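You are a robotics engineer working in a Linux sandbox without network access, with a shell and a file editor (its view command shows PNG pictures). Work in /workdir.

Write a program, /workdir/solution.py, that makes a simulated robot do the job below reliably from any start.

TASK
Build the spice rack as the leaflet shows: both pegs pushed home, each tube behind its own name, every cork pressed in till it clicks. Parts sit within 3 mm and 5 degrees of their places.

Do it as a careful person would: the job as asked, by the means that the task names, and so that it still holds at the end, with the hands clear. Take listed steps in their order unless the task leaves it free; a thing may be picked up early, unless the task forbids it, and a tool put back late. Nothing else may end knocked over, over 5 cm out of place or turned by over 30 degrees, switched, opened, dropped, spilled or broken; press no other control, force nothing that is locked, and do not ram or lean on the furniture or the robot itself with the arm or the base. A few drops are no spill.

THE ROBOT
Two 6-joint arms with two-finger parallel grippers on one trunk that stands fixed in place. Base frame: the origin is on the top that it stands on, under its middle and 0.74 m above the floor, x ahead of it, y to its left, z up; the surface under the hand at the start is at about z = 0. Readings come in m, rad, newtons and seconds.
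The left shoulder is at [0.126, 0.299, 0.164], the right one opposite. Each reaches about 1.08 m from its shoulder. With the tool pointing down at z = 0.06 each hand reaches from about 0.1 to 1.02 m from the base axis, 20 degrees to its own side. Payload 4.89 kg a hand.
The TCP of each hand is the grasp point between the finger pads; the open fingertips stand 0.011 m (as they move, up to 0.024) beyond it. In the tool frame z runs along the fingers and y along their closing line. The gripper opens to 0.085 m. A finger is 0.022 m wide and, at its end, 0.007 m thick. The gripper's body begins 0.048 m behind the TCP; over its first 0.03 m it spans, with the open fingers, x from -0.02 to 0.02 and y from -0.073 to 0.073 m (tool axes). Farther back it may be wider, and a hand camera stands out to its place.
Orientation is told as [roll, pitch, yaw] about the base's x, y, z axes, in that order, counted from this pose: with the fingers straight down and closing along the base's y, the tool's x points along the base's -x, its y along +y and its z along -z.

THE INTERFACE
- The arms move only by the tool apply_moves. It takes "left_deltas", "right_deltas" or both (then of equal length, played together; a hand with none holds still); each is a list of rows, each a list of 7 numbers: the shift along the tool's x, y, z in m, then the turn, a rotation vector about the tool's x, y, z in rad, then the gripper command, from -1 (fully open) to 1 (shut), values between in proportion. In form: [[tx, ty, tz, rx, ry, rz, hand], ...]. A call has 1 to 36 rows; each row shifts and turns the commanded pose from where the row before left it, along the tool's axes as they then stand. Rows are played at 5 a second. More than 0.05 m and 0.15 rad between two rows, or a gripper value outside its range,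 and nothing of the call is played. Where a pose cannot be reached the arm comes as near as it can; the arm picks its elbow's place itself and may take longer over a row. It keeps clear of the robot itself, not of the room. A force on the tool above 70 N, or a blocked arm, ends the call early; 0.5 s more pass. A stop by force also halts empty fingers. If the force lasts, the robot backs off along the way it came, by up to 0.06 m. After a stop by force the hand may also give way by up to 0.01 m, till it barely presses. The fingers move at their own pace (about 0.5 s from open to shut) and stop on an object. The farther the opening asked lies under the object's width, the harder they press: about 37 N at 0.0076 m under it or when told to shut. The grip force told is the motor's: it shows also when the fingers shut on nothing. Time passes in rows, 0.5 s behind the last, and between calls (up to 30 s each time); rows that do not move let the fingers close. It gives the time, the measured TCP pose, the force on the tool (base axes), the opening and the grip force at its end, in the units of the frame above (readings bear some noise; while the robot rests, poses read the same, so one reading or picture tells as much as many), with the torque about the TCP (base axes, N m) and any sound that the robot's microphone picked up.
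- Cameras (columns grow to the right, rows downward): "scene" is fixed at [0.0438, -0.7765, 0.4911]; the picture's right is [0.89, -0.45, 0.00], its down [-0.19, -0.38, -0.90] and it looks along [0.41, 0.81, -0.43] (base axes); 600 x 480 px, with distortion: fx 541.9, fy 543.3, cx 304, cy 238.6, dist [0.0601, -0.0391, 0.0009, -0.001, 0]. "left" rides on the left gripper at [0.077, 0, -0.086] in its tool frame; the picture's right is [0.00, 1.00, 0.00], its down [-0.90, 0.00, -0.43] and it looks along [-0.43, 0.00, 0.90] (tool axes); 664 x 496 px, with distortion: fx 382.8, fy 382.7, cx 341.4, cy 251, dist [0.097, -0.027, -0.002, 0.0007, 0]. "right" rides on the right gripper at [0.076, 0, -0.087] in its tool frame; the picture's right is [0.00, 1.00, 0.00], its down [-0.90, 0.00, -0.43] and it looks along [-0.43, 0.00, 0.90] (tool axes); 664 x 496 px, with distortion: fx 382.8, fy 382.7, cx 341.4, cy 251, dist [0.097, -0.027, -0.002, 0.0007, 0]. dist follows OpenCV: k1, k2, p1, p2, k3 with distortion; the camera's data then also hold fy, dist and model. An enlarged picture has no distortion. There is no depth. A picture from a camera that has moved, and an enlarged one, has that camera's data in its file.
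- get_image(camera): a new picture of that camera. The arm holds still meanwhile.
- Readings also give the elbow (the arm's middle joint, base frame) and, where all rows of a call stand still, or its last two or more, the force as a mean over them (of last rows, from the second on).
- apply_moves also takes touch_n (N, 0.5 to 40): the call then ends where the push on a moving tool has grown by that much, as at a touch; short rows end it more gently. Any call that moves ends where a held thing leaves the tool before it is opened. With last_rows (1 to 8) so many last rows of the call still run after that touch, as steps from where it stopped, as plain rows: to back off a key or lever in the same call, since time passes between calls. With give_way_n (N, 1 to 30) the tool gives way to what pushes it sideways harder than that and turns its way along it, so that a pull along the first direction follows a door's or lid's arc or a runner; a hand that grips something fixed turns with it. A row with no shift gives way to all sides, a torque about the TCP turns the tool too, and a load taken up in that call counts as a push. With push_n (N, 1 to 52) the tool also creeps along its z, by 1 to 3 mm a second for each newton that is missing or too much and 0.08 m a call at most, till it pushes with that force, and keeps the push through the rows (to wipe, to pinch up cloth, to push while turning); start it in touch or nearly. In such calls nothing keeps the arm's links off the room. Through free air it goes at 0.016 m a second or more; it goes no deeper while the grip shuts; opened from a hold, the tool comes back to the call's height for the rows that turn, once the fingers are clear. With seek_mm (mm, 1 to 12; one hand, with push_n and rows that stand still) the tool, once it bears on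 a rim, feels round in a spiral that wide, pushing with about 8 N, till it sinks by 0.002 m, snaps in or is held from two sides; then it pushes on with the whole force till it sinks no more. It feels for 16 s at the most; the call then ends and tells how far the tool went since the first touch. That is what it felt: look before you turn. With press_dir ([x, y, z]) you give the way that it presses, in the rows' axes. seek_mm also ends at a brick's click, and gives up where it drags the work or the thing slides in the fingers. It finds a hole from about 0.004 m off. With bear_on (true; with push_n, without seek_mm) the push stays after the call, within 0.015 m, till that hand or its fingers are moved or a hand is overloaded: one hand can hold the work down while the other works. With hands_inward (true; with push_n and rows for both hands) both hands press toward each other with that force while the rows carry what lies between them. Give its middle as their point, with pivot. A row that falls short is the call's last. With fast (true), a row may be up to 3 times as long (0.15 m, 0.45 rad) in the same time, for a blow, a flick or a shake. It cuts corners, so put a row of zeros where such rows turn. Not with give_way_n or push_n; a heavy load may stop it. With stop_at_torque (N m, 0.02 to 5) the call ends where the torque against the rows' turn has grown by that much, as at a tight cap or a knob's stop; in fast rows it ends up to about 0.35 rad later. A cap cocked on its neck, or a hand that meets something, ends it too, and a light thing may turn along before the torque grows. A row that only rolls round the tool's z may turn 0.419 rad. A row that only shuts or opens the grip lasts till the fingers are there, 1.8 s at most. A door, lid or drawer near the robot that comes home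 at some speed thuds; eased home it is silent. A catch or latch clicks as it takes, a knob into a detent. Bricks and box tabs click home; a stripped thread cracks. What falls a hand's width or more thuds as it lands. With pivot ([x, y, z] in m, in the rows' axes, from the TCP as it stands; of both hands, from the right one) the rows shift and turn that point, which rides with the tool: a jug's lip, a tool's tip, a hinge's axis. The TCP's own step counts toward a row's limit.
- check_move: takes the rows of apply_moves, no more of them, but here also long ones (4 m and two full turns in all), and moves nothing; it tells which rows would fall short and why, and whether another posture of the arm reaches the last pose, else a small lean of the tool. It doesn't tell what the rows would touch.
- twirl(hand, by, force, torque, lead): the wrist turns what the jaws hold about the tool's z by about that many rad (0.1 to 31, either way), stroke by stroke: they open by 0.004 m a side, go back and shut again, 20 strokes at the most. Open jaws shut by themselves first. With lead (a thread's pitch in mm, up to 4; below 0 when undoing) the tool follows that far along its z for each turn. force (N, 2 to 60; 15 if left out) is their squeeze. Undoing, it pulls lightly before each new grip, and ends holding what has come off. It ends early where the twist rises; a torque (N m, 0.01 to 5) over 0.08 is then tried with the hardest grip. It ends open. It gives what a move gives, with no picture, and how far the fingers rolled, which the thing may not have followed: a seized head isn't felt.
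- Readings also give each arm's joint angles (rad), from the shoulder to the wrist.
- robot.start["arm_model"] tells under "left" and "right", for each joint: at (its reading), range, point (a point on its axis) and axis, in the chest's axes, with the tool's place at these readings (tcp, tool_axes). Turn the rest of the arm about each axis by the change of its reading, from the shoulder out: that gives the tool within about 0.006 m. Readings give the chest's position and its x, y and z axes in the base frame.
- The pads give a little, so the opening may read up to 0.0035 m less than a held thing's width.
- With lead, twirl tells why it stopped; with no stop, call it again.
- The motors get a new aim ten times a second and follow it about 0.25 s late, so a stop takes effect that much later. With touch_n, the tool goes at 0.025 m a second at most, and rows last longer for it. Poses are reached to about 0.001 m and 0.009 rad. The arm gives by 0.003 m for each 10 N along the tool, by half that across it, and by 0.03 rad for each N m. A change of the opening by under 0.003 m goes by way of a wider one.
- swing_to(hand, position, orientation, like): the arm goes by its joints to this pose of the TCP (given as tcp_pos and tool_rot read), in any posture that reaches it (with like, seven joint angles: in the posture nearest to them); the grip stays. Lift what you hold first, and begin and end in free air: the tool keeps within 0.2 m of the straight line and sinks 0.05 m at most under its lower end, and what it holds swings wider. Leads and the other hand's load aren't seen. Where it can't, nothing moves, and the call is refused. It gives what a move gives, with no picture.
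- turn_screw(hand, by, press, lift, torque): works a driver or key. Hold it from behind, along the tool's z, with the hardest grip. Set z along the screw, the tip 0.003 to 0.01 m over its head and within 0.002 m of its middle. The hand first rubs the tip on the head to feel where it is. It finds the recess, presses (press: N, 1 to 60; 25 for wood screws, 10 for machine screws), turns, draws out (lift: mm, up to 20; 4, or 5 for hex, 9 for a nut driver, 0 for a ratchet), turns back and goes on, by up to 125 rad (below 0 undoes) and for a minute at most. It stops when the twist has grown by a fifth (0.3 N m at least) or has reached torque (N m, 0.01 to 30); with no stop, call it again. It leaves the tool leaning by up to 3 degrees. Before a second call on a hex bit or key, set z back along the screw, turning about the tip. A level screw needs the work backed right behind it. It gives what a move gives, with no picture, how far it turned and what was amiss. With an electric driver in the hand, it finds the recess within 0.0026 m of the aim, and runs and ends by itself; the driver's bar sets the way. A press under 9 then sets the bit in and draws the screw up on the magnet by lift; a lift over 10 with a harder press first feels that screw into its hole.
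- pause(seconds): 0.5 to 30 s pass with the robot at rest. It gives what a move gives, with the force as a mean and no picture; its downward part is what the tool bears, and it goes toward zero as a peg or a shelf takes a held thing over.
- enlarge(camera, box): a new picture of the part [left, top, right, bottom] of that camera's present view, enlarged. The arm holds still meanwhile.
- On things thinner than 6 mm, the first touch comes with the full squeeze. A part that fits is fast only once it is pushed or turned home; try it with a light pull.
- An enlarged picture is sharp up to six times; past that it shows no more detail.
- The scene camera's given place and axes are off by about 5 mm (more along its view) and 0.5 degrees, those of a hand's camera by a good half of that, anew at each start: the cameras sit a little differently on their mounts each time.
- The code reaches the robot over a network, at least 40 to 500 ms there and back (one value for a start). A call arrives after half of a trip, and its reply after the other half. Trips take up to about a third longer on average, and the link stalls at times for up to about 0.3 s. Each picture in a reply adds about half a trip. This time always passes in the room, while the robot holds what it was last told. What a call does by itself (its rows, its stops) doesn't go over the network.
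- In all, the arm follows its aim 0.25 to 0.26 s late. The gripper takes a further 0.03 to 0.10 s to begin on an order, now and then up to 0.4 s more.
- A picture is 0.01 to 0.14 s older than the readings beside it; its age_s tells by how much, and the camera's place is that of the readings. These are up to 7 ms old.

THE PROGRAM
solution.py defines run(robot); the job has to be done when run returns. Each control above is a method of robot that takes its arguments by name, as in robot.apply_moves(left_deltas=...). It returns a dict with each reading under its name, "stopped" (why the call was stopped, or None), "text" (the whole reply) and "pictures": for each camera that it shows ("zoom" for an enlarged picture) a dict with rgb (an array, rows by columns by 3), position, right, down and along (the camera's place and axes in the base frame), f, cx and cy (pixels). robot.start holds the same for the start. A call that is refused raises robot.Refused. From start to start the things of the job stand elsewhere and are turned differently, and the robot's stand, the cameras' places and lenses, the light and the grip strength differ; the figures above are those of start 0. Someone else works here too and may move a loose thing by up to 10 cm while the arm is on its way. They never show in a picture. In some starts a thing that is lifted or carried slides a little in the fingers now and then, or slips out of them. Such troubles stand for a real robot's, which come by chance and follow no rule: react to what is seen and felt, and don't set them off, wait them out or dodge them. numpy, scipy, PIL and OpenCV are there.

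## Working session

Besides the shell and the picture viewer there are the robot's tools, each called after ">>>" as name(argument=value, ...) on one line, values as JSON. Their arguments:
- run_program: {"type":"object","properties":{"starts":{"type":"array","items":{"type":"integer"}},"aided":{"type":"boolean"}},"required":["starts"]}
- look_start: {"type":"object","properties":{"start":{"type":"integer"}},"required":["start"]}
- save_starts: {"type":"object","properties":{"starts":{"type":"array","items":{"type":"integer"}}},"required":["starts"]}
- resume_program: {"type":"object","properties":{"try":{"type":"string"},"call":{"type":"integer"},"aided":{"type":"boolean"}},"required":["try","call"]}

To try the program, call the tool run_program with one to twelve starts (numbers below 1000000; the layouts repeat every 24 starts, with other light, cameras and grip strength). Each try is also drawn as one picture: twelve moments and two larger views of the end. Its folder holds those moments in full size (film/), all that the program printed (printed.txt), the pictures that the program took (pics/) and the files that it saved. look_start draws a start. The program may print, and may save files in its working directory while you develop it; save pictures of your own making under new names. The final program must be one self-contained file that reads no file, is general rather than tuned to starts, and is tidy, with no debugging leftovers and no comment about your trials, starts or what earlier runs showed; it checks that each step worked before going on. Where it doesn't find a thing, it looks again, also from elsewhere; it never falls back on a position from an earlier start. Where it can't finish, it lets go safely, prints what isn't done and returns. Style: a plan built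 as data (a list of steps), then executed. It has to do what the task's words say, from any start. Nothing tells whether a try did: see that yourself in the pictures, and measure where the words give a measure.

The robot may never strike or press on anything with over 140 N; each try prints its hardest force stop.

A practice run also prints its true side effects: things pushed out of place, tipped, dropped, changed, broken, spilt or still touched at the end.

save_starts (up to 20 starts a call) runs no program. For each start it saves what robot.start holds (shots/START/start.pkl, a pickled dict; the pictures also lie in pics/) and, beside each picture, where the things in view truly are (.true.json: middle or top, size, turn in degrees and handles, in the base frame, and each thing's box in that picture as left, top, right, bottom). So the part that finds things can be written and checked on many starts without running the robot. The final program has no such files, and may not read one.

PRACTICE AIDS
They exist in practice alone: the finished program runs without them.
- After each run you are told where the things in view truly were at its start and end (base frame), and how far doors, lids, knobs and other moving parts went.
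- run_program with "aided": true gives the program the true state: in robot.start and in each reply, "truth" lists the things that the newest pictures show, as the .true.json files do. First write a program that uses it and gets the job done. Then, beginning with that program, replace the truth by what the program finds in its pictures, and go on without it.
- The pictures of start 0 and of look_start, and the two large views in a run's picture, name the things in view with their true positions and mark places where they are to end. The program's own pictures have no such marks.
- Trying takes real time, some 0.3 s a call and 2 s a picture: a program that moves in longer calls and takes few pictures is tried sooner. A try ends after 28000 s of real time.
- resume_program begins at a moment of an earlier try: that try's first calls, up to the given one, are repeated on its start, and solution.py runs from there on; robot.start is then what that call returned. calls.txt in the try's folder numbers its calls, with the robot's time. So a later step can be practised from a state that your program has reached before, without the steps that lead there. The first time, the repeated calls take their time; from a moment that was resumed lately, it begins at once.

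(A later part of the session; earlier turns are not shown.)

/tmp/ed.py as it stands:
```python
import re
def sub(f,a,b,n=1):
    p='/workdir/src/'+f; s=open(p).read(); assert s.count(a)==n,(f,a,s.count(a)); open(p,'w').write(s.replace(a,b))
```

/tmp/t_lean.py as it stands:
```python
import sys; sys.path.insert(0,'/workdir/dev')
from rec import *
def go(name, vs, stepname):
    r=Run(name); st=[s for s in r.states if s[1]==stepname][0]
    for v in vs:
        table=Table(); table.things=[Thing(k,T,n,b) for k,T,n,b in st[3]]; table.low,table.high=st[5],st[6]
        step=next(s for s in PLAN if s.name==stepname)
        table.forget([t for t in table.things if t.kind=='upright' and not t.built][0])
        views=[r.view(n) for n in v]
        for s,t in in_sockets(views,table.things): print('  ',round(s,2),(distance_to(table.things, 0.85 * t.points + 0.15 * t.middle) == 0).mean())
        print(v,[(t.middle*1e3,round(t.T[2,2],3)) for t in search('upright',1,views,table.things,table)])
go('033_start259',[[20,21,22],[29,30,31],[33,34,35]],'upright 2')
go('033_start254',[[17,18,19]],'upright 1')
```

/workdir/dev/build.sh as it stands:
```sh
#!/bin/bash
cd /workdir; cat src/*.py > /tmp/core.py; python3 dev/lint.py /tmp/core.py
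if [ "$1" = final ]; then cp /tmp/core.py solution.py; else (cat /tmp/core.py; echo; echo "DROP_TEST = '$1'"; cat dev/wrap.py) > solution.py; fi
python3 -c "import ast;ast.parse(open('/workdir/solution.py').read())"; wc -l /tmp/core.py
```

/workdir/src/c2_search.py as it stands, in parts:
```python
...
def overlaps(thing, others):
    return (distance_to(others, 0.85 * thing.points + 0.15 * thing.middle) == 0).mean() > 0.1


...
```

```bash
cd /workdir; python3 - <<'EOF'
import sys; sys.path.insert(0,'/tmp')
from ed import sub
sub('c2_search.py','== 0).mean() > 0.1\n','== 0).mean() > 0.17\n')
EOF
python3 /tmp/t_lean.py; cat dev/t_survey.py | head -40; ls dev shots | head -80
```

```text
   0.73 1.0
   0.72 0.14285714285714285
[20, 21, 22] [(array([ 312.34, -105.61,   61.39]), np.float64(1.0))]
   0.72 0.6118012422360248
   0.65 0.034161490683229816
[29, 30, 31] [(array([ 301.15, -111.84,   67.61]), np.float64(0.97))]
   0.66 1.0
   0.66 0.0
[33, 34, 35] [(array([ 300.24, -109.92,   70.86]), np.float64(0.969))]
   0.01 0.055900621118012424
   0.09 0.19875776397515527
[17, 18, 19] [(array([288.66, 328.17,  26.44]), np.float64(-0.405))]
exec(open('/workdir/dev/off.py').read())
for f in ('d_arm','e_plan','f_cell'): exec(compile(open(f'/workdir/src/{f}.py').read(),f,'exec'))
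M=pickle.load(open('dev/mounts.pkl','rb'))
NAME={'plinth':'plinth','rail':'rail','upright':'upright','peg':'peg','cork':'stopper','tube':'tube'}
N=['red pepper','oregano','turmeric','cajun','garlic','cayenne','curry']
class R: start={}
for s in ([int(a) for a in sys.argv[1:]] or SETS):
    arms,V=load(SETS[s]); t0=time.time(); c=Cell(R()); tb=c.table
    own={arms[h]:[v for v in V if v.arm is arms[h]] for h in HANDS}
    found=[(support(p,vs[:4],[]),p) for a,vs in own.items() for p in search('plinth',1,vs[:4],[],tb)]
    plinth=max(found,key=lambda p:p[0])[1]
    ok=[calibrate(a,plinth,[v for v in vs if well_seen(plinth,[v],[])]) for a,vs in own.items()]
    dm=max(np.abs((arms[h].mount-M[s][h])*[1,1,1,.3,.3,.3]).max() for h in HANDS)*1e3
    plinth.name,plinth.built='plinth',True
    tb.things=[plinth]+search('leaflet',1,V,[plinth],tb)
    tb.high=np.array([border(V,tb.things,0,.66,.9) or tb.high[0],border(V,tb.things,1,.52,.9) or tb.high[1]]); tb.low[1]=border(V,tb.things,1,-.44,-.8) or tb.low[1]
    c.colours=patch_colours(plinth,V,tb.things); c.take_stock(V); K=tb.things
    err={}
    for k,n in NAME.items():
        e=[min([norm((t.middle if k!='upright' else place(t.T,[0,0,.0505]))[:2]-u['centre'][:2] if k!='peg' else t.T[:2,3]-u['centre'][:2]) for t in K if t.kind==k]+[9]) for u in tr(s,n)]
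        err[k]=(sum(t.kind==k for t in K),round(max(e)*1e3,1))
    names=all(t.name=='tube %d'%(1+N.index(min(tr(s,'tube'),key=lambda u:norm(t.T[:2,3]-u['centre'][:2]))['name'][:-5])) for t in tb.all('tube'))
    marg=[]
    for t in tb.all('cork'):
        o=[x for x in K if x is not t]; alt=[]
        for rest,yaws in ((RESTS['cork'][0][0],[0]),(RESTS['cork'][1][0],[0])):
            T=rest.copy(); T[:2,3]=t.middle[:2]; x=Thing('cork',T); alt.append(fit(x,V,lying_freedom(x,.004),o))
        marg.append((round(t.T[2,2]),round(alt[0],2),round(alt[1],2)))
    print(s,'%.0fs'%(time.time()-t0),ok,'dm%.1f'%dm,'names',names,' '.join(f'{k}:{a}/{e}' for k,(a,e) in err.items()),[m[0] for m in marg],'min up %.2f min diff %.2f'%(min(m[1] for m in marg),min(m[1]-m[2] for m in marg)),flush=True)
    pickle.dump(dict(things=[(t.kind,t.T) for t in K],low=tb.low,high=tb.high),open(f'/tmp/found{s}.pkl','wb'))
dev:
a.png
b.png
b_with_pads.py.txt
build.sh
c1_with_pads.py.txt
cal0.npy
cmcheck.py
fitdims.py
holds.py
holdset.py
holdtune.py
kin.py
lib0.py
lib1.py
lib2.py
lint.py
m0.png
m1.png
m2.png
m3.png
mk.py
mont.py
mounts.pkl
off.py
ortho.py
rec.py
sum.py
t_drop.py
t_move.py
t_plan.py
t_survey.py
tiles.py
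truth.pkl
truth.py
views.py
vis0.py
wrap.py

shots:
0
1
10
11
12
13
14
15
16
17
18
19
2
20
21
22
23
3
4
5
6
7
8
9
```

```bash
cd /workdir; dev/build.sh; timeout 280 python3 dev/t_survey.py 0 1 3 4 2>&1 | tail -5; timeout 250 python3 dev/t_plan.py 0 1 2>&1 | tail -8 | cut -c1-300; cat dev/holdtune.py | head -30
```

```text
long lines []
1807 /tmp/core.py
0 42s [True, True] dm0.0 names True plinth:1/0.5 rail:1/0.7 upright:2/0.9 peg:2/0.3 cork:7/1.1 tube:7/1.4 [1, 1, 1, 1, 1, 1, 1] min up 0.75 min diff 0.46
1 38s [True, True] dm0.0 names True plinth:1/1.7 rail:1/1.6 upright:2/1.5 peg:2/0.6 cork:7/1.6 tube:7/1.8 [1, 1, 1, 1, 1, 1, 1] min up 0.73 min diff 0.57
3 34s [True, True] dm0.0 names True plinth:1/1.4 rail:1/1.6 upright:2/1.3 peg:2/1.4 cork:7/1.2 tube:7/2.2 [1, 1, 1, 1, 1, 1, 1] min up 0.76 min diff 0.65
4 33s [True, True] dm0.0 names True plinth:1/0.9 rail:1/0.9 upright:2/1.4 peg:2/1.2 cork:7/1.7 tube:7/0.9 [1, 1, 1, 1, 1, 1, 1] min up 0.70 min diff 0.69
0 10s uR0.1 uR0.3 rR0.4 pR0.6 pR0.6 tL0.8 tL0.3 tL0.3 tL0.3 tL0.3 tL0.3 tL0.2 cL0.2 cL0.3 cL0.3 cL0.3 cL0.5 cL1.5/8 cL1.7
1 12s uR0.1 uR0.3 rR0.2 pR0.6 pR0.6 tL0.8 tL0.2 tL0.2 tL0.2 tL0.2 tL0.2 tL0.2 cL0.3 cL0.3 cL0.2 cL0.2 cL0.2 cL0.3 cL3.4/30
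import pickle,numpy as np
np.set_printoptions(precision=1,suppress=True,linewidth=200)
D=pickle.load(open('/tmp/holdset0.pkl','rb'))+pickle.load(open('/tmp/holdset1.pkl','rb'))
BASE={'cork':-0.3,'tube':0,'upright':0,'rail':0}
def truth(c): return c['d'][2]+c['short']-BASE[c['kind']]
def usable(c): return c['kind'] in BASE and c['lean']<=15 and (c['snap'] if c['kind']=='cork' else c['short']<9 and c['rims']<5)
def old(c):
    return max(c['res'],key=lambda r:r[2]-{'firm':0,'slid':.06,'swung':.14}[r[0]])
def make(ds,dw,b,t,nofirm=False):
    def f(c):
        def cost(r):
            d=r[3]
            return r[2]-{'firm':9*nofirm,'slid':ds,'swung':dw}[r[0]]-min(0.1,b*abs(d[0])+t*abs(d[4]))
        return max(c['res'],key=cost)
    return f
def report(name,f):
    s=name.ljust(34)
    for k in BASE:
        C=[c for c in D if c['kind']==k and usable(c)]; R=[f(c) for c in C]
        e=np.array([r[3][2]-truth(c) for r,c in zip(R,C)]); dx=np.array([r[3][0] for r in R]); tl=np.array([r[3][4] for r in R])
        s+=f' | {k} z {e.std():.2f} >2:{(abs(e)>2).sum():2d} dx {dx.std():.2f} >2:{(abs(dx)>2).sum():2d} t>10:{(abs(tl)>10).sum():2d}'
    print(s)
if __name__=='__main__':
    print({k:sum(c['kind']==k and usable(c) for c in D) for k in BASE})
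    report('old',old)
    for a in [(.06,.14,0,0),(.03,.14,0,0),(0,.14,0,0),(0,.14,0,0,True),(.03,.1,.01,.002),(.04,.1,.02,.002),(.03,.1,.02,.003),(.02,.08,.02,.002),(.05,.1,.03,.003),(0,.08,.02,.002,True)]: report(str(a),make(*a))
    for k in BASE:
        for c in D:
            if c['kind']==k and usable(c) and abs(truth(c))>1.8:
                print(k,c['run'],c['v'],'truth %.1f'%truth(c),' ; '.join(f'{r[0]} {r[2]:.2f} {r[3][[0,2,4]]}' for r in [c['res'][0]]+[max([r for r in c['res'] if r[0]==n],key=lambda r:r[2]) for n in ('slid','swung')]))
```

>>> run_program(starts=[262,263,264,265,266,267,268,269,270,271,272,273])

```text
start 262: the program ran to its end; ended at 1039 s after 506 calls; force stops 0; side effects: none; picture: runs/034_start262/film.png
truly, at the start (base frame, m): slate plinth middle [0.254, 0.118, 0.012], turned -87.0 degrees; oak upright middle [0.36, -0.371, 0.051], turned 14.0 degrees; walnut peg middle [0.439, 0.224, 0.008], turned 25.0 degrees; oak upright middle [0.596, -0.158, 0.051], turned -157.0 degrees; walnut peg middle [0.448, 0.028, 0.008], turned -19.0 degrees; oak rail middle [0.347, 0.117, 0.007], turned -90.0 degrees; red pepper tube middle [0.378, 0.404, 0.073], turned -82.0 degrees; oregano tube middle [0.432, 0.438, 0.073], turned -82.0 degrees; turmeric tube middle [0.37, 0.457, 0.073], turned -82.0 degrees; cajun tube middle [0.424, 0.492, 0.073], turned -82.0 degrees; garlic tube middle [0.363, 0.511, 0.073], turned -82.0 degrees; cayenne tube middle [0.385, 0.35, 0.073], turned -82.0 degrees; curry tube middle [0.439, 0.385, 0.073], turned -82.0 degrees; cork stopper middle [0.282, -0.245, 0.013], turned -134.0 degrees; cork stopper middle [0.425, -0.299, 0.013], turned 23.0 degrees; cork stopper middle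 [0.111, -0.222, 0.013], turned -176.0 degrees
truly, at the end (base frame, m): slate plinth middle [0.254, 0.118, 0.012], turned -87.0 degrees; oak upright middle [0.257, 0.276, 0.061], turned 93.0 degrees; walnut peg middle [0.258, -0.04, 0.094], turned -87.0 degrees; oak upright middle [0.273, -0.039, 0.061], turned -87.0 degrees; walnut peg middle [0.243, 0.276, 0.094], turned -87.0 degrees; oak rail middle [0.265, 0.119, 0.083], turned -87.0 degrees; red pepper tube middle [0.258, 0.239, 0.079], turned -87.0 degrees; oregano tube middle [0.261, 0.199, 0.079], turned -87.0 degrees; turmeric tube middle [0.264, 0.159, 0.079], turned -87.0 degrees; cajun tube middle [0.265, 0.119, 0.079], turned -90.0 degrees; garlic tube middle [0.267, 0.078, 0.079], turned -87.0 degrees; cayenne tube middle [0.268, 0.038, 0.079], turned -84.0 degrees; curry tube middle [0.271, -0.001, 0.079], turned -87.0 degrees; cork stopper middle [0.261, 0.199, 0.145], turned -110.0 degrees; cork stopper middle [0.268, 0.038, 0.145], turned 30.0 degrees; cork stopper middle [0.265, 0.119, 0.145], turned -143.0 degrees
The rack is built.
real 1687s cpu 95s calls 506 pics 87

start 263: the program ran to its end; ended at 776 s after 459 calls; force stops 0; side effects: none; picture: runs/034_start263/film.png
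truly, at the start (base frame, m): slate plinth middle [0.301, 0.108, 0.012], turned -91.0 degrees; oak upright middle [0.301, -0.208, 0.051], turned 149.0 degrees; walnut peg middle [0.46, 0.11, 0.008], turned 63.0 degrees; oak upright middle [0.358, -0.187, 0.051], turned -85.0 degrees; walnut peg middle [0.473, -0.049, 0.008], turned 179.0 degrees; oak rail middle [0.387, 0.109, 0.007], turned -90.0 degrees; red pepper tube middle [0.339, 0.443, 0.073], turned -112.0 degrees; oregano tube middle [0.403, 0.446, 0.073], turned -112.0 degrees; turmeric tube middle [0.36, 0.493, 0.073], turned -112.0 degrees; cajun tube middle [0.423, 0.496, 0.073], turned -112.0 degrees; garlic tube middle [0.38, 0.543, 0.073], turned -112.0 degrees; cayenne tube middle [0.319, 0.393, 0.073], turned -112.0 degrees; curry tube middle [0.383, 0.396, 0.073], turned -112.0 degrees; cork stopper middle [0.359, -0.334, 0.013], turned -172.0 degrees; cork stopper middle [0.147, -0.055, 0.013], turned -178.0 degrees; cork stopper middle [0.166, 0.05, 0.013], turned -131.0 degrees
truly, at the end (base frame, m): slate plinth middle [0.301, 0.108, 0.012], turned -91.0 degrees; oak upright middle [0.308, -0.05, 0.061], turned -91.0 degrees; walnut peg middle [0.293, -0.05, 0.094], turned -91.0 degrees; oak upright middle [0.315, 0.266, 0.061], turned -92.0 degrees; walnut peg middle [0.3, 0.266, 0.094], turned -91.0 degrees; oak rail middle [0.311, 0.107, 0.083], turned -91.0 degrees; red pepper tube middle [0.313, 0.228, 0.079], turned -91.0 degrees; oregano tube middle [0.313, 0.188, 0.079], turned -92.0 degrees; turmeric tube middle [0.312, 0.147, 0.079], turned -85.0 degrees; cajun tube middle [0.31, 0.108, 0.079], turned -91.0 degrees; garlic tube middle [0.309, 0.068, 0.079], turned -91.0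 degrees; cayenne tube middle [0.309, 0.028, 0.079], turned -91.0 degrees; curry tube middle [0.308, -0.012, 0.079], turned -95.0 degrees; cork stopper middle [0.309, 0.028, 0.145], turned -159.0 degrees; cork stopper middle [0.309, 0.068, 0.145], turned -179.0 degrees; cork stopper middle [0.31, 0.108, 0.145], turned -103.0 degrees
The rack is built.
real 1511s cpu 76s calls 459 pics 76

start 264: the program ran to its end; ended at 939 s after 480 calls; force stops 0; side effects: none; picture: runs/034_start264/film.png
truly, at the start (base frame, m): slate plinth middle [0.29, 0.102, 0.012], turned -89.0 degrees; oak upright middle [0.318, -0.203, 0.051], turned 105.0 degrees; walnut peg middle [0.472, 0.208, 0.008], turned 157.0 degrees; oak upright middle [0.305, -0.389, 0.051], turned -29.0 degrees; walnut peg middle [0.459, -0.06, 0.008], turned -107.0 degrees; oak rail middle [0.38, 0.086, 0.007], turned -91.0 degrees; red pepper tube middle [0.376, 0.415, 0.073], turned -84.0 degrees; oregano tube middle [0.431, 0.447, 0.073], turned -84.0 degrees; turmeric tube middle [0.371, 0.469, 0.073], turned -84.0 degrees; cajun tube middle [0.426, 0.501, 0.073], turned -84.0 degrees; garlic tube middle [0.365, 0.522, 0.073], turned -84.0 degrees; cayenne tube middle [0.381, 0.361, 0.073], turned -84.0 degrees; curry tube middle [0.436, 0.394, 0.073], turned -84.0 degrees; cork stopper middle [0.438, 0.11, 0.013], turned 73.0 degrees; cork stopper middle [0.531, -0.232, 0.013], turned 41.0 degrees; cork stopper middle [0.31, -0.273, 0.013], turned -142.0 degrees
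truly, at the end (base frame, m): slate plinth middle [0.29, 0.102, 0.012], turned -89.0 degrees; oak upright middle [0.298, 0.26, 0.061], turned 91.0 degrees; walnut peg middle [0.284, 0.26, 0.094], turned -89.0 degrees; oak upright middle [0.303, -0.056, 0.061], turned 91.0 degrees; walnut peg middle [0.289, -0.056, 0.094], turned -90.0 degrees; oak rail middle [0.301, 0.102, 0.083], turned -89.0 degrees; red pepper tube middle [0.298, 0.223, 0.079], turned -89.0 degrees; oregano tube middle [0.3, 0.183, 0.079], turned -88.0 degrees; turmeric tube middle [0.301, 0.142, 0.079], turned -89.0 degrees; cajun tube middle [0.301, 0.103, 0.079], turned -95.0 degrees; garlic tube middle [0.301, 0.061, 0.079], turned -94.0 degrees; cayenne tube middle [0.301, 0.022, 0.079], turned -89.0 degrees; curry tube middle [0.303, -0.017, 0.079], turned -89.0 degrees; cork stopper middle [0.298, 0.223, 0.145], turned 74.0 degrees; cork stopper middle [0.301, 0.103, 0.145], turned 26.0 degrees; cork stopper middle [0.3, 0.183, 0.145], turned -110.0 degrees
The rack is built.
real 1601s cpu 73s calls 480 pics 75

start 265: the program ran to its end; ended at 837 s after 486 calls; force stops 0; side effects: none; picture: runs/034_start265/film.png
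truly, at the start (base frame, m): slate plinth middle [0.235, 0.108, 0.012], turned -94.0 degrees; oak upright middle [0.452, -0.376, 0.051], turned -153.0 degrees; walnut peg middle [0.444, 0.216, 0.008], turned -164.0 degrees; oak upright middle [0.267, -0.299, 0.051], turned -23.0 degrees; walnut peg middle [0.446, 0.028, 0.008], turned -100.0 degrees; oak rail middle [0.361, 0.111, 0.007], turned -87.0 degrees; red pepper tube middle [0.408, 0.388, 0.073], turned -55.0 degrees; oregano tube middle [0.44, 0.443, 0.073], turned -55.0 degrees; turmeric tube middle [0.377, 0.433, 0.073], turned -55.0 degrees; cajun tube middle [0.41, 0.488, 0.073], turned -55.0 degrees; garlic tube middle [0.347, 0.477, 0.073], turned -55.0 degrees; cayenne tube middle [0.439, 0.344, 0.073], turned -55.0 degrees; curry tube middle [0.471, 0.399, 0.073], turned -55.0 degrees; cork stopper middle [0.099, -0.245, 0.013], turned 154.0 degrees; cork stopper middle [0.539, -0.18, 0.013], turned -65.0 degrees; cork stopper middle [0.188, -0.219, 0.013], turned -59.0 degrees
truly, at the end (base frame, m): slate plinth middle [0.235, 0.108, 0.012], turned -94.0 degrees; oak upright middle [0.234, -0.05, 0.061], turned -94.0 degrees; walnut peg middle [0.244, 0.266, 0.094], turned -94.0 degrees; oak upright middle [0.258, 0.265, 0.061], turned 86.0 degrees; walnut peg middle [0.22, -0.049, 0.094], turned -94.0 degrees; oak rail middle [0.246, 0.107, 0.083], turned -94.0 degrees; red pepper tube middle [0.255, 0.227, 0.079], turned -94.0 degrees; oregano tube middle [0.252, 0.187, 0.079], turned -94.0 degrees; turmeric tube middle [0.249, 0.148, 0.079], turned -94.0 degrees; cajun tube middle [0.246, 0.108, 0.079], turned -99.0 degrees; garlic tube middle [0.243, 0.068, 0.079], turned -100.0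 degrees; cayenne tube middle [0.241, 0.028, 0.079], turned -94.0 degrees; curry tube middle [0.236, -0.012, 0.079], turned -100.0 degrees; cork stopper middle [0.241, 0.028, 0.145], turned 180.0 degrees; cork stopper middle [0.255, 0.227, 0.145], turned -40.0 degrees; cork stopper middle [0.243, 0.068, 0.145], turned -36.0 degrees
The rack is built.
real 1507s cpu 74s calls 486 pics 77

start 266: the program ran to its end; ended at 852 s after 535 calls; force stops 0; side effects: none; picture: runs/034_start266/film.png
truly, at the start (base frame, m): slate plinth middle [0.288, 0.014, 0.012], turned -87.0 degrees; oak upright middle [0.198, -0.05, 0.051], turned 119.0 degrees; walnut peg middle [0.487, 0.058, 0.008], turned -79.0 degrees; oak upright middle [0.121, -0.072, 0.051], turned 51.0 degrees; walnut peg middle [0.468, -0.133, 0.008], turned -90.0 degrees; oak rail middle [0.385, -0.031, 0.007], turned 93.0 degrees; red pepper tube middle [0.409, 0.254, 0.073], turned -94.0 degrees; oregano tube middle [0.469, 0.278, 0.073], turned -94.0 degrees; turmeric tube middle [0.413, 0.308, 0.073], turned -94.0 degrees; cajun tube middle [0.472, 0.331, 0.073], turned -94.0 degrees; garlic tube middle [0.416, 0.362, 0.073], turned -94.0 degrees; cayenne tube middle [0.406, 0.2, 0.073], turned -94.0 degrees; curry tube middle [0.466, 0.224, 0.073], turned -94.0 degrees; cork stopper middle [0.193, 0.006, 0.013], turned 65.0 degrees; cork stopper middle [0.321, -0.521, 0.013], turned 59.0 degrees; cork stopper middle [0.51, -0.396, 0.013], turned 78.0 degrees
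truly, at the end (base frame, m): slate plinth middle [0.288, 0.014, 0.012], turned -87.0 degrees; oak upright middle [0.291, 0.172, 0.061], turned 93.0 degrees; walnut peg middle [0.277, 0.171, 0.094], turned -86.0 degrees; oak upright middle [0.306, -0.144, 0.061], turned -87.0 degrees; walnut peg middle [0.292, -0.145, 0.094], turned -87.0 degrees; oak rail middle [0.299, 0.014, 0.083], turned 93.0 degrees; red pepper tube middle [0.292, 0.134, 0.079], turned -88.0 degrees; oregano tube middle [0.296, 0.094, 0.079], turned -87.0 degrees; turmeric tube middle [0.297, 0.055, 0.079], turned -86.0 degrees; cajun tube middle [0.298, 0.014, 0.079], turned -87.0 degrees; garlic tube middle [0.3, -0.027, 0.079], turned -87.0 degrees; cayenne tube middle [0.302, -0.066, 0.079], turned -87.0 degrees; curry tube middle [0.304, -0.106, 0.079], turned -88.0 degrees; cork stopper middle [0.297, 0.055, 0.145], turned 69.0 degrees; cork stopper middle [0.302, -0.066, 0.145], turned 152.0 degrees; cork stopper middle [0.298, 0.014, 0.145], turned 140.0 degrees
The rack is built.
real 1529s cpu 85s calls 535 pics 83

start 267: the program ran to its end; ended at 841 s after 469 calls; force stops 0; side effects: none; picture: runs/034_start267/film.png
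truly, at the start (base frame, m): slate plinth middle [0.297, 0.102, 0.012], turned -90.0 degrees; oak upright middle [0.511, -0.177, 0.051], turned -29.0 degrees; walnut peg middle [0.473, 0.233, 0.008], turned 24.0 degrees; oak upright middle [0.114, -0.15, 0.051], turned -33.0 degrees; walnut peg middle [0.473, 0.079, 0.008], turned -86.0 degrees; oak rail middle [0.389, 0.111, 0.007], turned -89.0 degrees; red pepper tube middle [0.317, 0.431, 0.073], turned -106.0 degrees; oregano tube middle [0.38, 0.44, 0.073], turned -106.0 degrees; turmeric tube middle [0.332, 0.482, 0.073], turned -106.0 degrees; cajun tube middle [0.395, 0.492, 0.073], turned -106.0 degrees; garlic tube middle [0.347, 0.534, 0.073], turned -106.0 degrees; cayenne tube middle [0.302, 0.379, 0.073], turned -106.0 degrees; curry tube middle [0.365, 0.389, 0.073], turned -106.0 degrees; cork stopper middle [0.197, 0.103, 0.013], turned 99.0 degrees; cork stopper middle [0.284, -0.381, 0.013], turned 33.0 degrees; cork stopper middle [0.339, -0.253, 0.013], turned 14.0 degrees
truly, at the end (base frame, m): slate plinth middle [0.297, 0.102, 0.012], turned -90.0 degrees; oak upright middle [0.306, -0.057, 0.061], turned -90.0 degrees; walnut peg middle [0.291, -0.057, 0.094], turned -91.0 degrees; oak upright middle [0.309, 0.259, 0.061], turned 90.0 degrees; walnut peg middle [0.294, 0.26, 0.094], turned -91.0 degrees; oak rail middle [0.307, 0.101, 0.083], turned -91.0 degrees; red pepper tube middle [0.309, 0.222, 0.079], turned -90.0 degrees; oregano tube middle [0.308, 0.181, 0.079], turned -91.0 degrees; turmeric tube middle [0.307, 0.141, 0.079], turned -90.0 degrees; cajun tube middle [0.307, 0.101, 0.079], turned -90.0 degrees; garlic tube middle [0.307, 0.062, 0.079], turned -90.0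 degrees; cayenne tube middle [0.306, 0.022, 0.079], turned -91.0 degrees; curry tube middle [0.305, -0.018, 0.079], turned -90.0 degrees; cork stopper middle [0.307, 0.141, 0.145], turned 84.0 degrees; cork stopper middle [0.305, -0.018, 0.145], turned 47.0 degrees; cork stopper middle [0.308, 0.181, 0.145], turned 14.0 degrees
The rack is built.
real 1472s cpu 76s calls 469 pics 76

start 268: the program ran to its end; ended at 829 s after 455 calls; force stops 0; side effects: none; picture: runs/034_start268/film.png
truly, at the start (base frame, m): slate plinth middle [0.277, -0.021, 0.012], turned -86.0 degrees; oak upright middle [0.205, -0.332, 0.051], turned -12.0 degrees; walnut peg middle [0.471, 0.118, 0.008], turned -78.0 degrees; oak upright middle [0.524, -0.365, 0.051], turned 26.0 degrees; walnut peg middle [0.472, -0.06, 0.008], turned -105.0 degrees; oak rail middle [0.392, 0.017, 0.007], turned -89.0 degrees; red pepper tube middle [0.356, 0.3, 0.073], turned -60.0 degrees; oregano tube middle [0.392, 0.353, 0.073], turned -60.0 degrees; turmeric tube middle [0.328, 0.347, 0.073], turned -60.0 degrees; cajun tube middle [0.365, 0.399, 0.073], turned -60.0 degrees; garlic tube middle [0.301, 0.393, 0.073], turned -60.0 degrees; cayenne tube middle [0.383, 0.254, 0.073], turned -60.0 degrees; curry tube middle [0.419, 0.306, 0.073], turned -60.0 degrees; cork stopper middle [0.448, -0.147, 0.013], turned 80.0 degrees; cork stopper middle [0.278, -0.405, 0.013], turned 127.0 degrees; cork stopper middle [0.284, -0.284, 0.013], turned -157.0 degrees
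truly, at the end (base frame, m): slate plinth middle [0.277, -0.021, 0.012], turned -86.0 degrees; oak upright middle [0.277, 0.137, 0.061], turned 94.0 degrees; walnut peg middle [0.285, -0.179, 0.094], turned -86.0 degrees; oak upright middle [0.299, -0.179, 0.061], turned 94.0 degrees; walnut peg middle [0.262, 0.136, 0.094], turned -86.0 degrees; oak rail middle [0.288, -0.021, 0.083], turned -86.0 degrees; red pepper tube middle [0.279, 0.099, 0.079], turned -86.0 degrees; oregano tube middle [0.281, 0.059, 0.079], turned -86.0 degrees; turmeric tube middle [0.284, 0.02, 0.079], turned -86.0 degrees; cajun tube middle [0.287, -0.021, 0.079], turned -86.0 degrees; garlic tube middle [0.29, -0.06, 0.079], turned -86.0 degrees; cayenne tube middle [0.292, -0.1, 0.079], turned -86.0 degrees; curry tube middle [0.295, -0.141, 0.079], turned -86.0 degrees; cork stopper middle [0.284, 0.02, 0.145], turned 69.0 degrees; cork stopper middle [0.292, -0.1, 0.145], turned 131.0 degrees; cork stopper middle [0.295, -0.141, 0.145], turned 19.0 degrees
The rack is built.
real 1450s cpu 78s calls 455 pics 75

start 269: the program ran to its end; ended at 916 s after 467 calls; force stops 0; side effects: none; picture: runs/034_start269/film.png
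truly, at the start (base frame, m): slate plinth middle [0.296, 0.1, 0.012], turned -90.0 degrees; oak upright middle [0.379, -0.097, 0.051], turned 90.0 degrees; walnut peg middle [0.472, 0.202, 0.008], turned -62.0 degrees; oak upright middle [0.524, -0.274, 0.051], turned -55.0 degrees; walnut peg middle [0.471, -0.012, 0.008], turned 21.0 degrees; oak rail middle [0.386, 0.095, 0.007], turned -87.0 degrees; red pepper tube middle [0.316, 0.433, 0.073], turned -67.0 degrees; oregano tube middle [0.359, 0.481, 0.073], turned -67.0 degrees; cayenne tube middle [0.336, 0.383, 0.073], turned -67.0 degrees; curry tube middle [0.379, 0.431, 0.073], turned -67.0 degrees; cork stopper middle [0.218, 0.077, 0.013], turned 39.0 degrees; cork stopper middle [0.457, -0.351, 0.013], turned -55.0 degrees; cork stopper middle [0.34, -0.181, 0.013], turned -58.0 degrees; cork stopper middle [0.069, -0.103, 0.013], turned -80.0 degrees; cork stopper middle [0.163, -0.01, 0.013], turned -65.0 degrees; cork stopper middle [0.539, -0.152, 0.013], turned 128.0 degrees
truly, at the end (base frame, m): slate plinth middle [0.297, 0.1, 0.012], turned -90.0 degrees; oak upright middle [0.307, 0.258, 0.061], turned 90.0 degrees; walnut peg middle [0.293, 0.258, 0.094], turned -90.0 degrees; oak upright middle [0.307, -0.058, 0.061], turned -90.0 degrees; walnut peg middle [0.293, -0.058, 0.094], turned -90.0 degrees; oak rail middle [0.307, 0.1, 0.083], turned -90.0 degrees; red pepper tube middle [0.307, 0.221, 0.079], turned -90.0 degrees; oregano tube middle [0.307, 0.179, 0.079], turned -90.0 degrees; turmeric tube middle [0.306, 0.14, 0.079], turned -86.0 degrees; cajun tube middle [0.307, 0.1, 0.079], turned -91.0 degrees; garlic tube middle [0.307, 0.061, 0.079], turned -90.0 degrees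; cayenne tube middle [0.307, 0.021, 0.079], turned -91.0 degrees; curry tube middle [0.307, -0.021, 0.079], turned -95.0 degrees; cork stopper middle [0.307, 0.1, 0.145], turned 8.0 degrees; cork stopper middle [0.307, 0.021, 0.145], turned 4.0 degrees; cork stopper middle [0.307, 0.221, 0.145], turned -42.0 degrees
The rack is built.
real 1536s cpu 73s calls 467 pics 76

start 270: the program ran to its end; ended at 840 s after 469 calls; force stops 0; side effects: none; picture: runs/034_start270/film.png
truly, at the start (base frame, m): slate plinth middle [0.307, 0.001, 0.012], turned -93.0 degrees; oak upright middle [0.203, -0.051, 0.051], turned 128.0 degrees; walnut peg middle [0.473, 0.175, 0.008], turned -6.0 degrees; oak upright middle [0.325, -0.377, 0.051], turned 2.0 degrees; walnut peg middle [0.485, -0.066, 0.008], turned -88.0 degrees; oak rail middle [0.408, 0.007, 0.007], turned -88.0 degrees; red pepper tube middle [0.357, 0.322, 0.073], turned -75.0 degrees; oregano tube middle [0.405, 0.364, 0.073], turned -75.0 degrees; turmeric tube middle [0.342, 0.374, 0.073], turned -75.0 degrees; cajun tube middle [0.391, 0.416, 0.073], turned -75.0 degrees; garlic tube middle [0.328, 0.426, 0.073], turned -75.0 degrees; cayenne tube middle [0.371, 0.27, 0.073], turned -75.0 degrees; curry tube middle [0.42, 0.312, 0.073], turned -75.0 degrees; cork stopper middle [0.327, -0.213, 0.013], turned -85.0 degrees; cork stopper middle [0.471, -0.181, 0.013], turned -106.0 degrees; cork stopper middle [0.533, -0.435, 0.013], turned -158.0 degrees
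truly, at the end (base frame, m): slate plinth middle [0.307, 0.001, 0.012], turned -93.0 degrees; oak upright middle [0.327, 0.158, 0.061], turned 87.0 degrees; walnut peg middle [0.294, -0.157, 0.094], turned -94.0 degrees; oak upright middle [0.307, -0.158, 0.061], turned 86.0 degrees; walnut peg middle [0.312, 0.159, 0.094], turned -93.0 degrees; oak rail middle [0.317, 0.0, 0.083], turned -93.0 degrees; red pepper tube middle [0.324, 0.119, 0.079], turned -93.0 degrees; oregano tube middle [0.323, 0.08, 0.079], turned -94.0 degrees; turmeric tube middle [0.32, 0.04, 0.079], turned -96.0 degrees; cajun tube middle [0.317, 0.0, 0.079], turned -93.0 degrees; garlic tube middle [0.315, -0.04, 0.079], turned -94.0 degrees; cayenne tube middle [0.313, -0.08, 0.079], turned -95.0 degrees; curry tube middle [0.309, -0.12, 0.079], turned -94.0 degrees; cork stopper middle [0.309, -0.12, 0.145], turned -42.0 degrees; cork stopper middle [0.32, 0.04, 0.145], turned -92.0 degrees; cork stopper middle [0.324, 0.119, 0.145], turned -98.0 degrees
The rack is built.
real 1484s cpu 74s calls 469 pics 75

start 271: the program ran to its end; ended at 938 s after 471 calls; force stops 0; side effects: none; picture: runs/034_start271/film.png
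truly, at the start (base frame, m): slate plinth middle [0.265, 0.114, 0.012], turned -91.0 degrees; oak upright middle [0.308, -0.229, 0.051], turned -18.0 degrees; walnut peg middle [0.463, 0.1, 0.008], turned -31.0 degrees; oak upright middle [0.176, -0.222, 0.051], turned 25.0 degrees; walnut peg middle [0.473, 0.011, 0.008], turned 62.0 degrees; oak rail middle [0.38, 0.092, 0.007], turned -83.0 degrees; red pepper tube middle [0.32, 0.404, 0.073], turned -101.0 degrees; oregano tube middle [0.382, 0.42, 0.073], turned -101.0 degrees; turmeric tube middle [0.33, 0.457, 0.073], turned -101.0 degrees; cajun tube middle [0.392, 0.473, 0.073], turned -101.0 degrees; garlic tube middle [0.34, 0.51, 0.073], turned -101.0 degrees; cayenne tube middle [0.309, 0.351, 0.073], turned -101.0 degrees; curry tube middle [0.371, 0.367, 0.073], turned -101.0 degrees; cork stopper middle [0.254, -0.171, 0.013], turned 154.0 degrees; cork stopper middle [0.152, 0.081, 0.013], turned -81.0 degrees; cork stopper middle [0.53, -0.265, 0.013], turned 9.0 degrees
truly, at the end (base frame, m): slate plinth middle [0.265, 0.114, 0.012], turned -91.0 degrees; oak upright middle [0.274, -0.044, 0.061], turned 89.0 degrees; walnut peg middle [0.26, -0.044, 0.094], turned -91.0 degrees; oak upright middle [0.278, 0.272, 0.061], turned 89.0 degrees; walnut peg middle [0.263, 0.272, 0.094], turned -90.0 degrees; oak rail middle [0.276, 0.114, 0.083], turned -91.0 degrees; red pepper tube middle [0.276, 0.234, 0.079], turned -90.0 degrees; oregano tube middle [0.277, 0.195, 0.079], turned -91.0 degrees; turmeric tube middle [0.275, 0.154, 0.079], turned -91.0 degrees; cajun tube middle [0.275, 0.114, 0.079], turned -91.0 degrees; garlic tube middle [0.275, 0.074, 0.079], turned -91.0 degrees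; cayenne tube middle [0.275, 0.035, 0.079], turned -91.0 degrees; curry tube middle [0.274, -0.005, 0.079], turned -93.0 degrees; cork stopper middle [0.276, 0.234, 0.145], turned 169.0 degrees; cork stopper middle [0.275, 0.114, 0.145], turned -67.0 degrees; cork stopper middle [0.275, 0.035, 0.145], turned 9.0 degrees
The rack is built.
real 1592s cpu 77s calls 471 pics 75

start 272: the program ran to its end; ended at 1013 s after 567 calls; force stops 0; side effects: none; picture: runs/034_start272/film.png
truly, at the start (base frame, m): slate plinth middle [0.291, 0.1, 0.012], turned -88.0 degrees; oak upright middle [0.208, -0.166, 0.051], turned 120.0 degrees; walnut peg middle [0.473, 0.218, 0.008], turned -102.0 degrees; oak upright middle [0.357, -0.143, 0.051], turned -7.0 degrees; walnut peg middle [0.482, 0.037, 0.008], turned 105.0 degrees; oak rail middle [0.401, 0.081, 0.007], turned -90.0 degrees; red pepper tube middle [0.349, 0.383, 0.073], turned -72.0 degrees; oregano tube middle [0.396, 0.427, 0.073], turned -72.0 degrees; turmeric tube middle [0.332, 0.434, 0.073], turned -72.0 degrees; cajun tube middle [0.378, 0.478, 0.073], turned -72.0 degrees; garlic tube middle [0.315, 0.485, 0.073], turned -72.0 degrees; cayenne tube middle [0.366, 0.332, 0.073], turned -72.0 degrees; curry tube middle [0.413, 0.375, 0.073], turned -72.0 degrees; cork stopper middle [0.177, 0.142, 0.013], turned -179.0 degrees; cork stopper middle [0.517, -0.243, 0.013], turned 2.0 degrees; cork stopper middle [0.361, -0.201, 0.013], turned -86.0 degrees
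truly, at the end (base frame, m): slate plinth middle [0.291, 0.1, 0.012], turned -88.0 degrees; oak upright middle [0.307, -0.057, 0.061], turned 92.0 degrees; walnut peg middle [0.292, -0.058, 0.094], turned -88.0 degrees; oak upright middle [0.298, 0.258, 0.061], turned 91.0 degrees; walnut peg middle [0.283, 0.258, 0.094], turned -88.0 degrees; oak rail middle [0.302, 0.101, 0.083], turned -88.0 degrees; red pepper tube middle [0.298, 0.221, 0.079], turned -91.0 degrees; oregano tube middle [0.3, 0.181, 0.079], turned -89.0 degrees; turmeric tube middle [0.3, 0.14, 0.079], turned -88.0 degrees; cajun tube middle [0.302, 0.1, 0.079], turned -89.0 degrees; garlic tube middle [0.303, 0.06, 0.079], turned -89.0 degrees; cayenne tube middle [0.303, 0.02, 0.079], turned -90.0 degrees; curry tube middle [0.305, -0.019, 0.079], turned -92.0 degrees; cork stopper middle [0.3, 0.181, 0.145], turned -164.0 degrees; cork stopper middle [0.303, 0.06, 0.145], turned -45.0 degrees; cork stopper middle [0.3, 0.14, 0.145], turned 4.0 degrees
The rack is built.
real 1740s cpu 171s calls 567 pics 88

start 273: the program ran to its end; ended at 821 s after 487 calls; force stops 0; side effects: none; picture: runs/034_start273/film.png
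truly, at the start (base frame, m): slate plinth middle [0.213, 0.059, 0.012], turned -94.0 degrees; oak upright middle [0.13, -0.299, 0.051], turned -40.0 degrees; walnut peg middle [0.487, 0.169, 0.008], turned -54.0 degrees; oak upright middle [0.214, -0.28, 0.051], turned -79.0 degrees; walnut peg middle [0.484, -0.022, 0.008], turned -135.0 degrees; oak rail middle [0.402, 0.091, 0.007], turned -89.0 degrees; red pepper tube middle [0.293, 0.392, 0.073], turned -96.0 degrees; oregano tube middle [0.353, 0.412, 0.073], turned -96.0 degrees; turmeric tube middle [0.299, 0.445, 0.073], turned -96.0 degrees; cajun tube middle [0.359, 0.466, 0.073], turned -96.0 degrees; garlic tube middle [0.305, 0.499, 0.073], turned -96.0 degrees; cayenne tube middle [0.287, 0.338, 0.073], turned -96.0 degrees; curry tube middle [0.347, 0.358, 0.073], turned -96.0 degrees; cork stopper middle [0.314, -0.127, 0.013], turned 78.0 degrees; cork stopper middle [0.31, -0.008, 0.013], turned 115.0 degrees; cork stopper middle [0.176, -0.231, 0.013], turned 10.0 degrees
truly, at the end (base frame, m): slate plinth middle [0.213, 0.059, 0.012], turned -94.0 degrees; oak upright middle [0.211, -0.099, 0.061], turned 86.0 degrees; walnut peg middle [0.22, 0.217, 0.094], turned -94.0 degrees; oak upright middle [0.236, 0.216, 0.061], turned -94.0 degrees; walnut peg middle [0.197, -0.098, 0.094], turned -95.0 degrees; oak rail middle [0.223, 0.058, 0.083], turned -94.0 degrees; red pepper tube middle [0.233, 0.177, 0.079], turned -94.0 degrees; oregano tube middle [0.23, 0.138, 0.079], turned -96.0 degrees; turmeric tube middle [0.226, 0.098, 0.079], turned -94.0 degrees; cajun tube middle [0.223, 0.058, 0.079], turned -93.0 degrees; garlic tube middle [0.219, 0.018, 0.079], turned -96.0 degrees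; cayenne tube middle [0.217, -0.022, 0.079], turned -93.0 degrees; curry tube middle [0.213, -0.062, 0.079], turned -94.0 degrees; cork stopper middle [0.23, 0.138, 0.145], turned 90.0 degrees; cork stopper middle [0.217, -0.022, 0.145], turned 110.0 degrees; cork stopper middle [0.223, 0.058, 0.145], turned 19.0 degrees
The rack is built.
real 1528s cpu 86s calls 487 pics 76
```

```bash
cd /workdir; python3 dev/sum.py 034 | cut -c1-900; grep -c snap runs/034*/log.txt
```

```text
# 034_start262 upright 2@78 R HOLDv20[0.1, 0.6, 13.3, -4.4, 29.0, -0.3] s1.2 o1.9 | peg 1@118 R !the fingers did not shut on the peg R s16.4 o15.5 PT o-0.0 | cork 7@484 L snap s-0.8 o-0.5 !!! The rack is built.
# 034_start263 upright 1@56 L HOLDv17[0.2, 0.7, 10.5, -2.6, 1.7, 0.9] s-0.7 o1.2 | rail@96 L s2.8 o0.3 PT o0.7 | tube 4@239 L HOLDv44[1.2, -1.2, 4.6, -1.4, 0.4, 0.0] s0.8 o1.6 | cork 3@357 L HOLDv62[-0.3, 1.4, -2.2, -2.7, -3.0, -0.0] snap s0.1 o1.1 | cork 7@437 L snap s-0.8 o-0.6 !!! The rack is built.
# 034_start264 tube 5@278 L HOLDv46[-0.2, -0.0, 10.9, 3.9, -5.6, 0.0] s1.3 o2.5 | cork 7@458 L HOLDv73[-2.2, 0.1, -0.0, -0.7, -5.5, -0.0] snap s-0.6 o-1.0 !!! The rack is built.
# 034_start265 tube 5@260 L HOLDv46[0.9, 0.3, 10.3, 6.7, -2.1, -0.0] s0.4 o1.6 | cork 7@440 L/30 !the left arm fell short of a pose chk s-0.0 R snap s-0.7 o1.1 !!! The rack is built.
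# 034_start266 upright 1@56 L rim rim rim rim rim s13.2 !stopped 13 mm short of its seat rim s0.2 o1.3 | cork 7@511 L/15 snap s-0.2 o1.3 !!! The rack is built.
# 034_start267 tube 1@180 L s3.9 o3.0 PT o4.0 | tube 3@229 L HOLDv41[0.4, 0.9, 5.0, 7.6, -1.2, 0.0] s0.4 o2.2 | cork 7@447 L snap s-0.4 o-1.3 !!! The rack is built.
# 034_start268 cork 7@433 L/8 snap s-0.5 o-1.1 !!! The rack is built.
# 034_start269 tube 5@256 L HOLDv46[0.5, 0.1, -2.3, -6.1, -5.3, -0.0] s2.4 o2.9 PT o4.6 | cork 7@445 R snap s-0.4 o0.4 !!! The rack is built.
# 034_start270 cork 7@444 L/8 snap s0.1 o-2.7 !!! The rack is built.
# 034_start271 cork 7@449 L snap s-0.0 o-3.0 !!! The rack is built.
# 034_start272 rail@120 L s5.5 o0.3 PT o0.4 | tube 7@325 L HOLDv53[0.6, -0.6, 7.7, 10.2, -7.1, -0.0] s1.5 o-1.7 | cork 2@365 L thud !the cork slipped out of the fingers L snap s0.0 o0.6 | cork 4@425 L !the cork is not where it was R snap s-0.2 o0.0 | cork 7@503 R/135 HOLDv82[-2.5, 0.1, 1.7, -0.3, 0.5, 0.3] s-0.8 L/45 s0.1 L snap s-0.9 o0.0 !!! The rack is built.
# 034_start273 upright 2@76 L/8 HOLDv20[3.1, 0.2, -0.0, 0.7, 2.2, 0.9] rim rim rim rim rim s12.5 !stopped 12 mm short of its seat s-0.7 o-0.5 | cork 7@465 L snap s-1.8 o1.4 !!! The rack is built.
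runs/034_start262/log.txt:7
runs/034_start263/log.txt:7
runs/034_start264/log.txt:7
runs/034_start265/log.txt:7
runs/034_start266/log.txt:7
runs/034_start267/log.txt:7
runs/034_start268/log.txt:7
runs/034_start269/log.txt:7
runs/034_start270/log.txt:7
runs/034_start271/log.txt:7
runs/034_start272/log.txt:7
runs/034_start273/log.txt:7
```

```bash
cd /workdir; grep -n -v '^   call\|take_stock\|yaw' runs/033_start253/log.txt | cut -c1-150 | sed -n '/== peg/,/== tube 1/p' | head -60
```

```text
116:== peg 1 call 206 t=365
117:pick peg  at [ 487.1 -141.7    8. ] left cost 0.6 lean 0 call 208
118:   fit measure_part peg v[33] s=0.80 d=[-0.6 -0.3 -0.  -0.   0.   6.9]
121:   fit measure_hold peg v[34] s=0.67 d=[  3.2  -0.5   0.2  -1.5 -10.6   3.7]
122:   fit measure_hold peg v[34] s=0.67 d=[ 3.7 -0.5 -0.8 -1.2 -8.8  7.6]
123:   fit measure_hold peg v[34] s=0.70 d=[  2.9  -0.4   0.7  -0.  -53.6   0. ]
124:   fit measure_hold peg v[34] s=0.65 d=[ 0.1 -0.4 -5.2 -1.9 10.   0.5]
125:   fit measure_hold peg v[34] s=0.66 d=[ 0.3 -0.4 -5.8  0.  31.  -0. ]
126:   HOLD peg v34 [  3.2  -0.5   0.2  -1.5 -10.6   3.7]
127:   fit follow_rack rail v[34] s=0.78 d=[ 0.4 -0.3  0.  -0.   0.   0.4]
128:   fit measure_seat upright v[34] s=0.57 d=[ 0.3 -0.5  0.  -4.7  1.7 -0. ]
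131:   short 13.9
132:   fit follow_rack rail v[35] s=0.85 d=[ 0.   0.1  0.   0.   0.  -0.8]
133:   fit stands_out peg v[35] s=0.32 d=[-4.8  0.7 -0.2  5.3  2.2  0.1]
134:   fit stands_out peg v[35] s=0.50 d=[-4.3  0.7 -0.2  8.8  0.6  0.1]
135:   fit stands_out peg v[35] s=0.72 d=[-0.5  0.7 -0.   9.5 11.2  0.3]
136:   fit stands_out peg v[35] s=0.40 d=[-0.9  0.9 -0.  -0.4  1.5  0. ]
137:   out 14.5
140:   pushed True
141:   fit follow_rack rail v[36] s=0.86 d=[ 0.8  0.   0.  -0.  -0.   5.9]
142:   fit stands_out peg v[36] s=0.61 d=[-0.7  0.5 -0.   4.4 15.1  0. ]
143:   fit stands_out peg v[36] s=0.37 d=[ 0.9  0.4  0.  10.7  1.3  0. ]
144:   fit stands_out peg v[36] s=0.20 d=[-1.2  0.4 -0.   9.4 -0.1  0. ]
145:   fit stands_out peg v[36] s=0.22 d=[-2.9  0.7 -0.1 -5.5 -1.4 -0. ]
146:   out 0.7
147:== peg 2 call 233 t=409
148:pick peg  at [473.1 -20.    8. ] right cost 1.8 lean 8 call 237
149:   fit measure_part peg v[37] s=0.79 d=[ 0.2 -0.1  0.   0.5  0.  -3.3]
151:!! peg 2: the fingers did not shut on the peg
159:   fit follow_rack rail v[38, 39, 40] s=0.74 d=[-3.4  1.3 -0.8 -2.3  0.   9.4]
160:stock {'plinth': 1, 'leaflet': 1, 'rail': 1, 'block': 1, 'holder': 1, 'tube': 7, 'upright': 2, 'peg': 2, 'cork': 7} [  20. -546.] [742. 640.]
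161:pick peg  at [414.  -87.3   8. ] right cost 1.2 lean 8 call 254
162:   fit measure_part peg v[41] s=0.73 d=[  0.3  -0.4   0.    1.7   0.  -12.2]
165:!! INJECT peg 2 row 14/19 at [ 79. 138. 180.]
166:!! peg 2: the peg slipped out of the fingers
173:   fit follow_rack rail v[42, 43, 44] s=0.82 d=[ 2.4 -2.6  0.5  3.8  1.7 -9.6]
174:stock {'plinth': 1, 'leaflet': 1, 'rail': 1, 'block': 1, 'holder': 1, 'tube': 7, 'upright': 2, 'peg': 1, 'cork': 7} [  20. -546.] [742. 640.]
175:   fit follow_rack rail v[42, 43, 44] s=0.82 d=[-0. -0. -0.  0.  0. -0.]
176:   fit stands_out peg v[42, 43, 44] s=0.01 d=[ -0.1  -0.   -0.  -14.4 -14.6  -8.3]
177:   fit stands_out peg v[42, 43, 44] s=-0.13 d=[-0.5  0.8 -0.1  0.7  1.7  0.6]
178:   fit stands_out peg v[42, 43, 44] s=-0.18 d=[ 0.8 -1.3  0.1  0.1  0.6  0.2]
179:   fit stands_out peg v[42, 43, 44] s=-0.22 d=[-0.7  1.3 -0.1 -4.4  1.3 -1.5]
180:   out None
181:   fallen_in []
199:   fit follow_rack rail v8 s=0.79 d=[ 0.4 -0.3  0.   0.   0.  -0.4]
200:stock {'plinth': 1, 'leaflet': 1, 'rail': 1, 'block': 1, 'holder': 1, 'tube': 7, 'upright': 2, 'peg': 1, 'cork': 7} [  20. -546.] [742. 640.]
201:   fit follow_rack rail v8 s=0.78 d=[ 0.  0.  0. -0. -0.  0.]
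202:   fit stands_out peg v8 s=0.18 d=[-0.9 -0.1  0.  -4.8 14.  -0. ]
203:   fit stands_out peg v8 s=0.04 d=[-1.  -2.9  0.1  5.4 15.5  0. ]
204:   fit stands_out peg v8 s=-0.08 d=[ 1.1  3.2 -0.1 11.8  1.9  0. ]
205:   fit stands_out peg v8 s=-0.03 d=[ 1.2  1.9 -0.  24.7 -2.7  0.1]
206:   out None
207:   fallen_in []
225:   fit follow_rack rail v8 s=0.81 d=[-0.3  0.2  0.   0.   0.   0.5]
226:stock {'plinth': 1, 'leaflet': 1, 'rail': 1, 'block': 1, 'holder': 1, 'tube': 7, 'upright': 2, 'peg': 1, 'cork': 7} [  20. -546.] [742. 640.]
227:   fit follow_rack rail v8 s=0.81 d=[ 0.  0. -0. -0. -0. -0.]
228:   fit stands_out peg v8 s=0.25 d=[ 0.3  0.7 -0.  -1.  -0.3  0. ]
229:   fit stands_out peg v8 s=0.00 d=[0. 0. 0. 0. 0. 0.]
230:   fit stands_out peg v8 s=0.00 d=[0. 0. 0. 0. 0. 0.]
231:   fit stands_out peg v8 s=0.00 d=[0. 0. 0. 0. 0. 0.]
```

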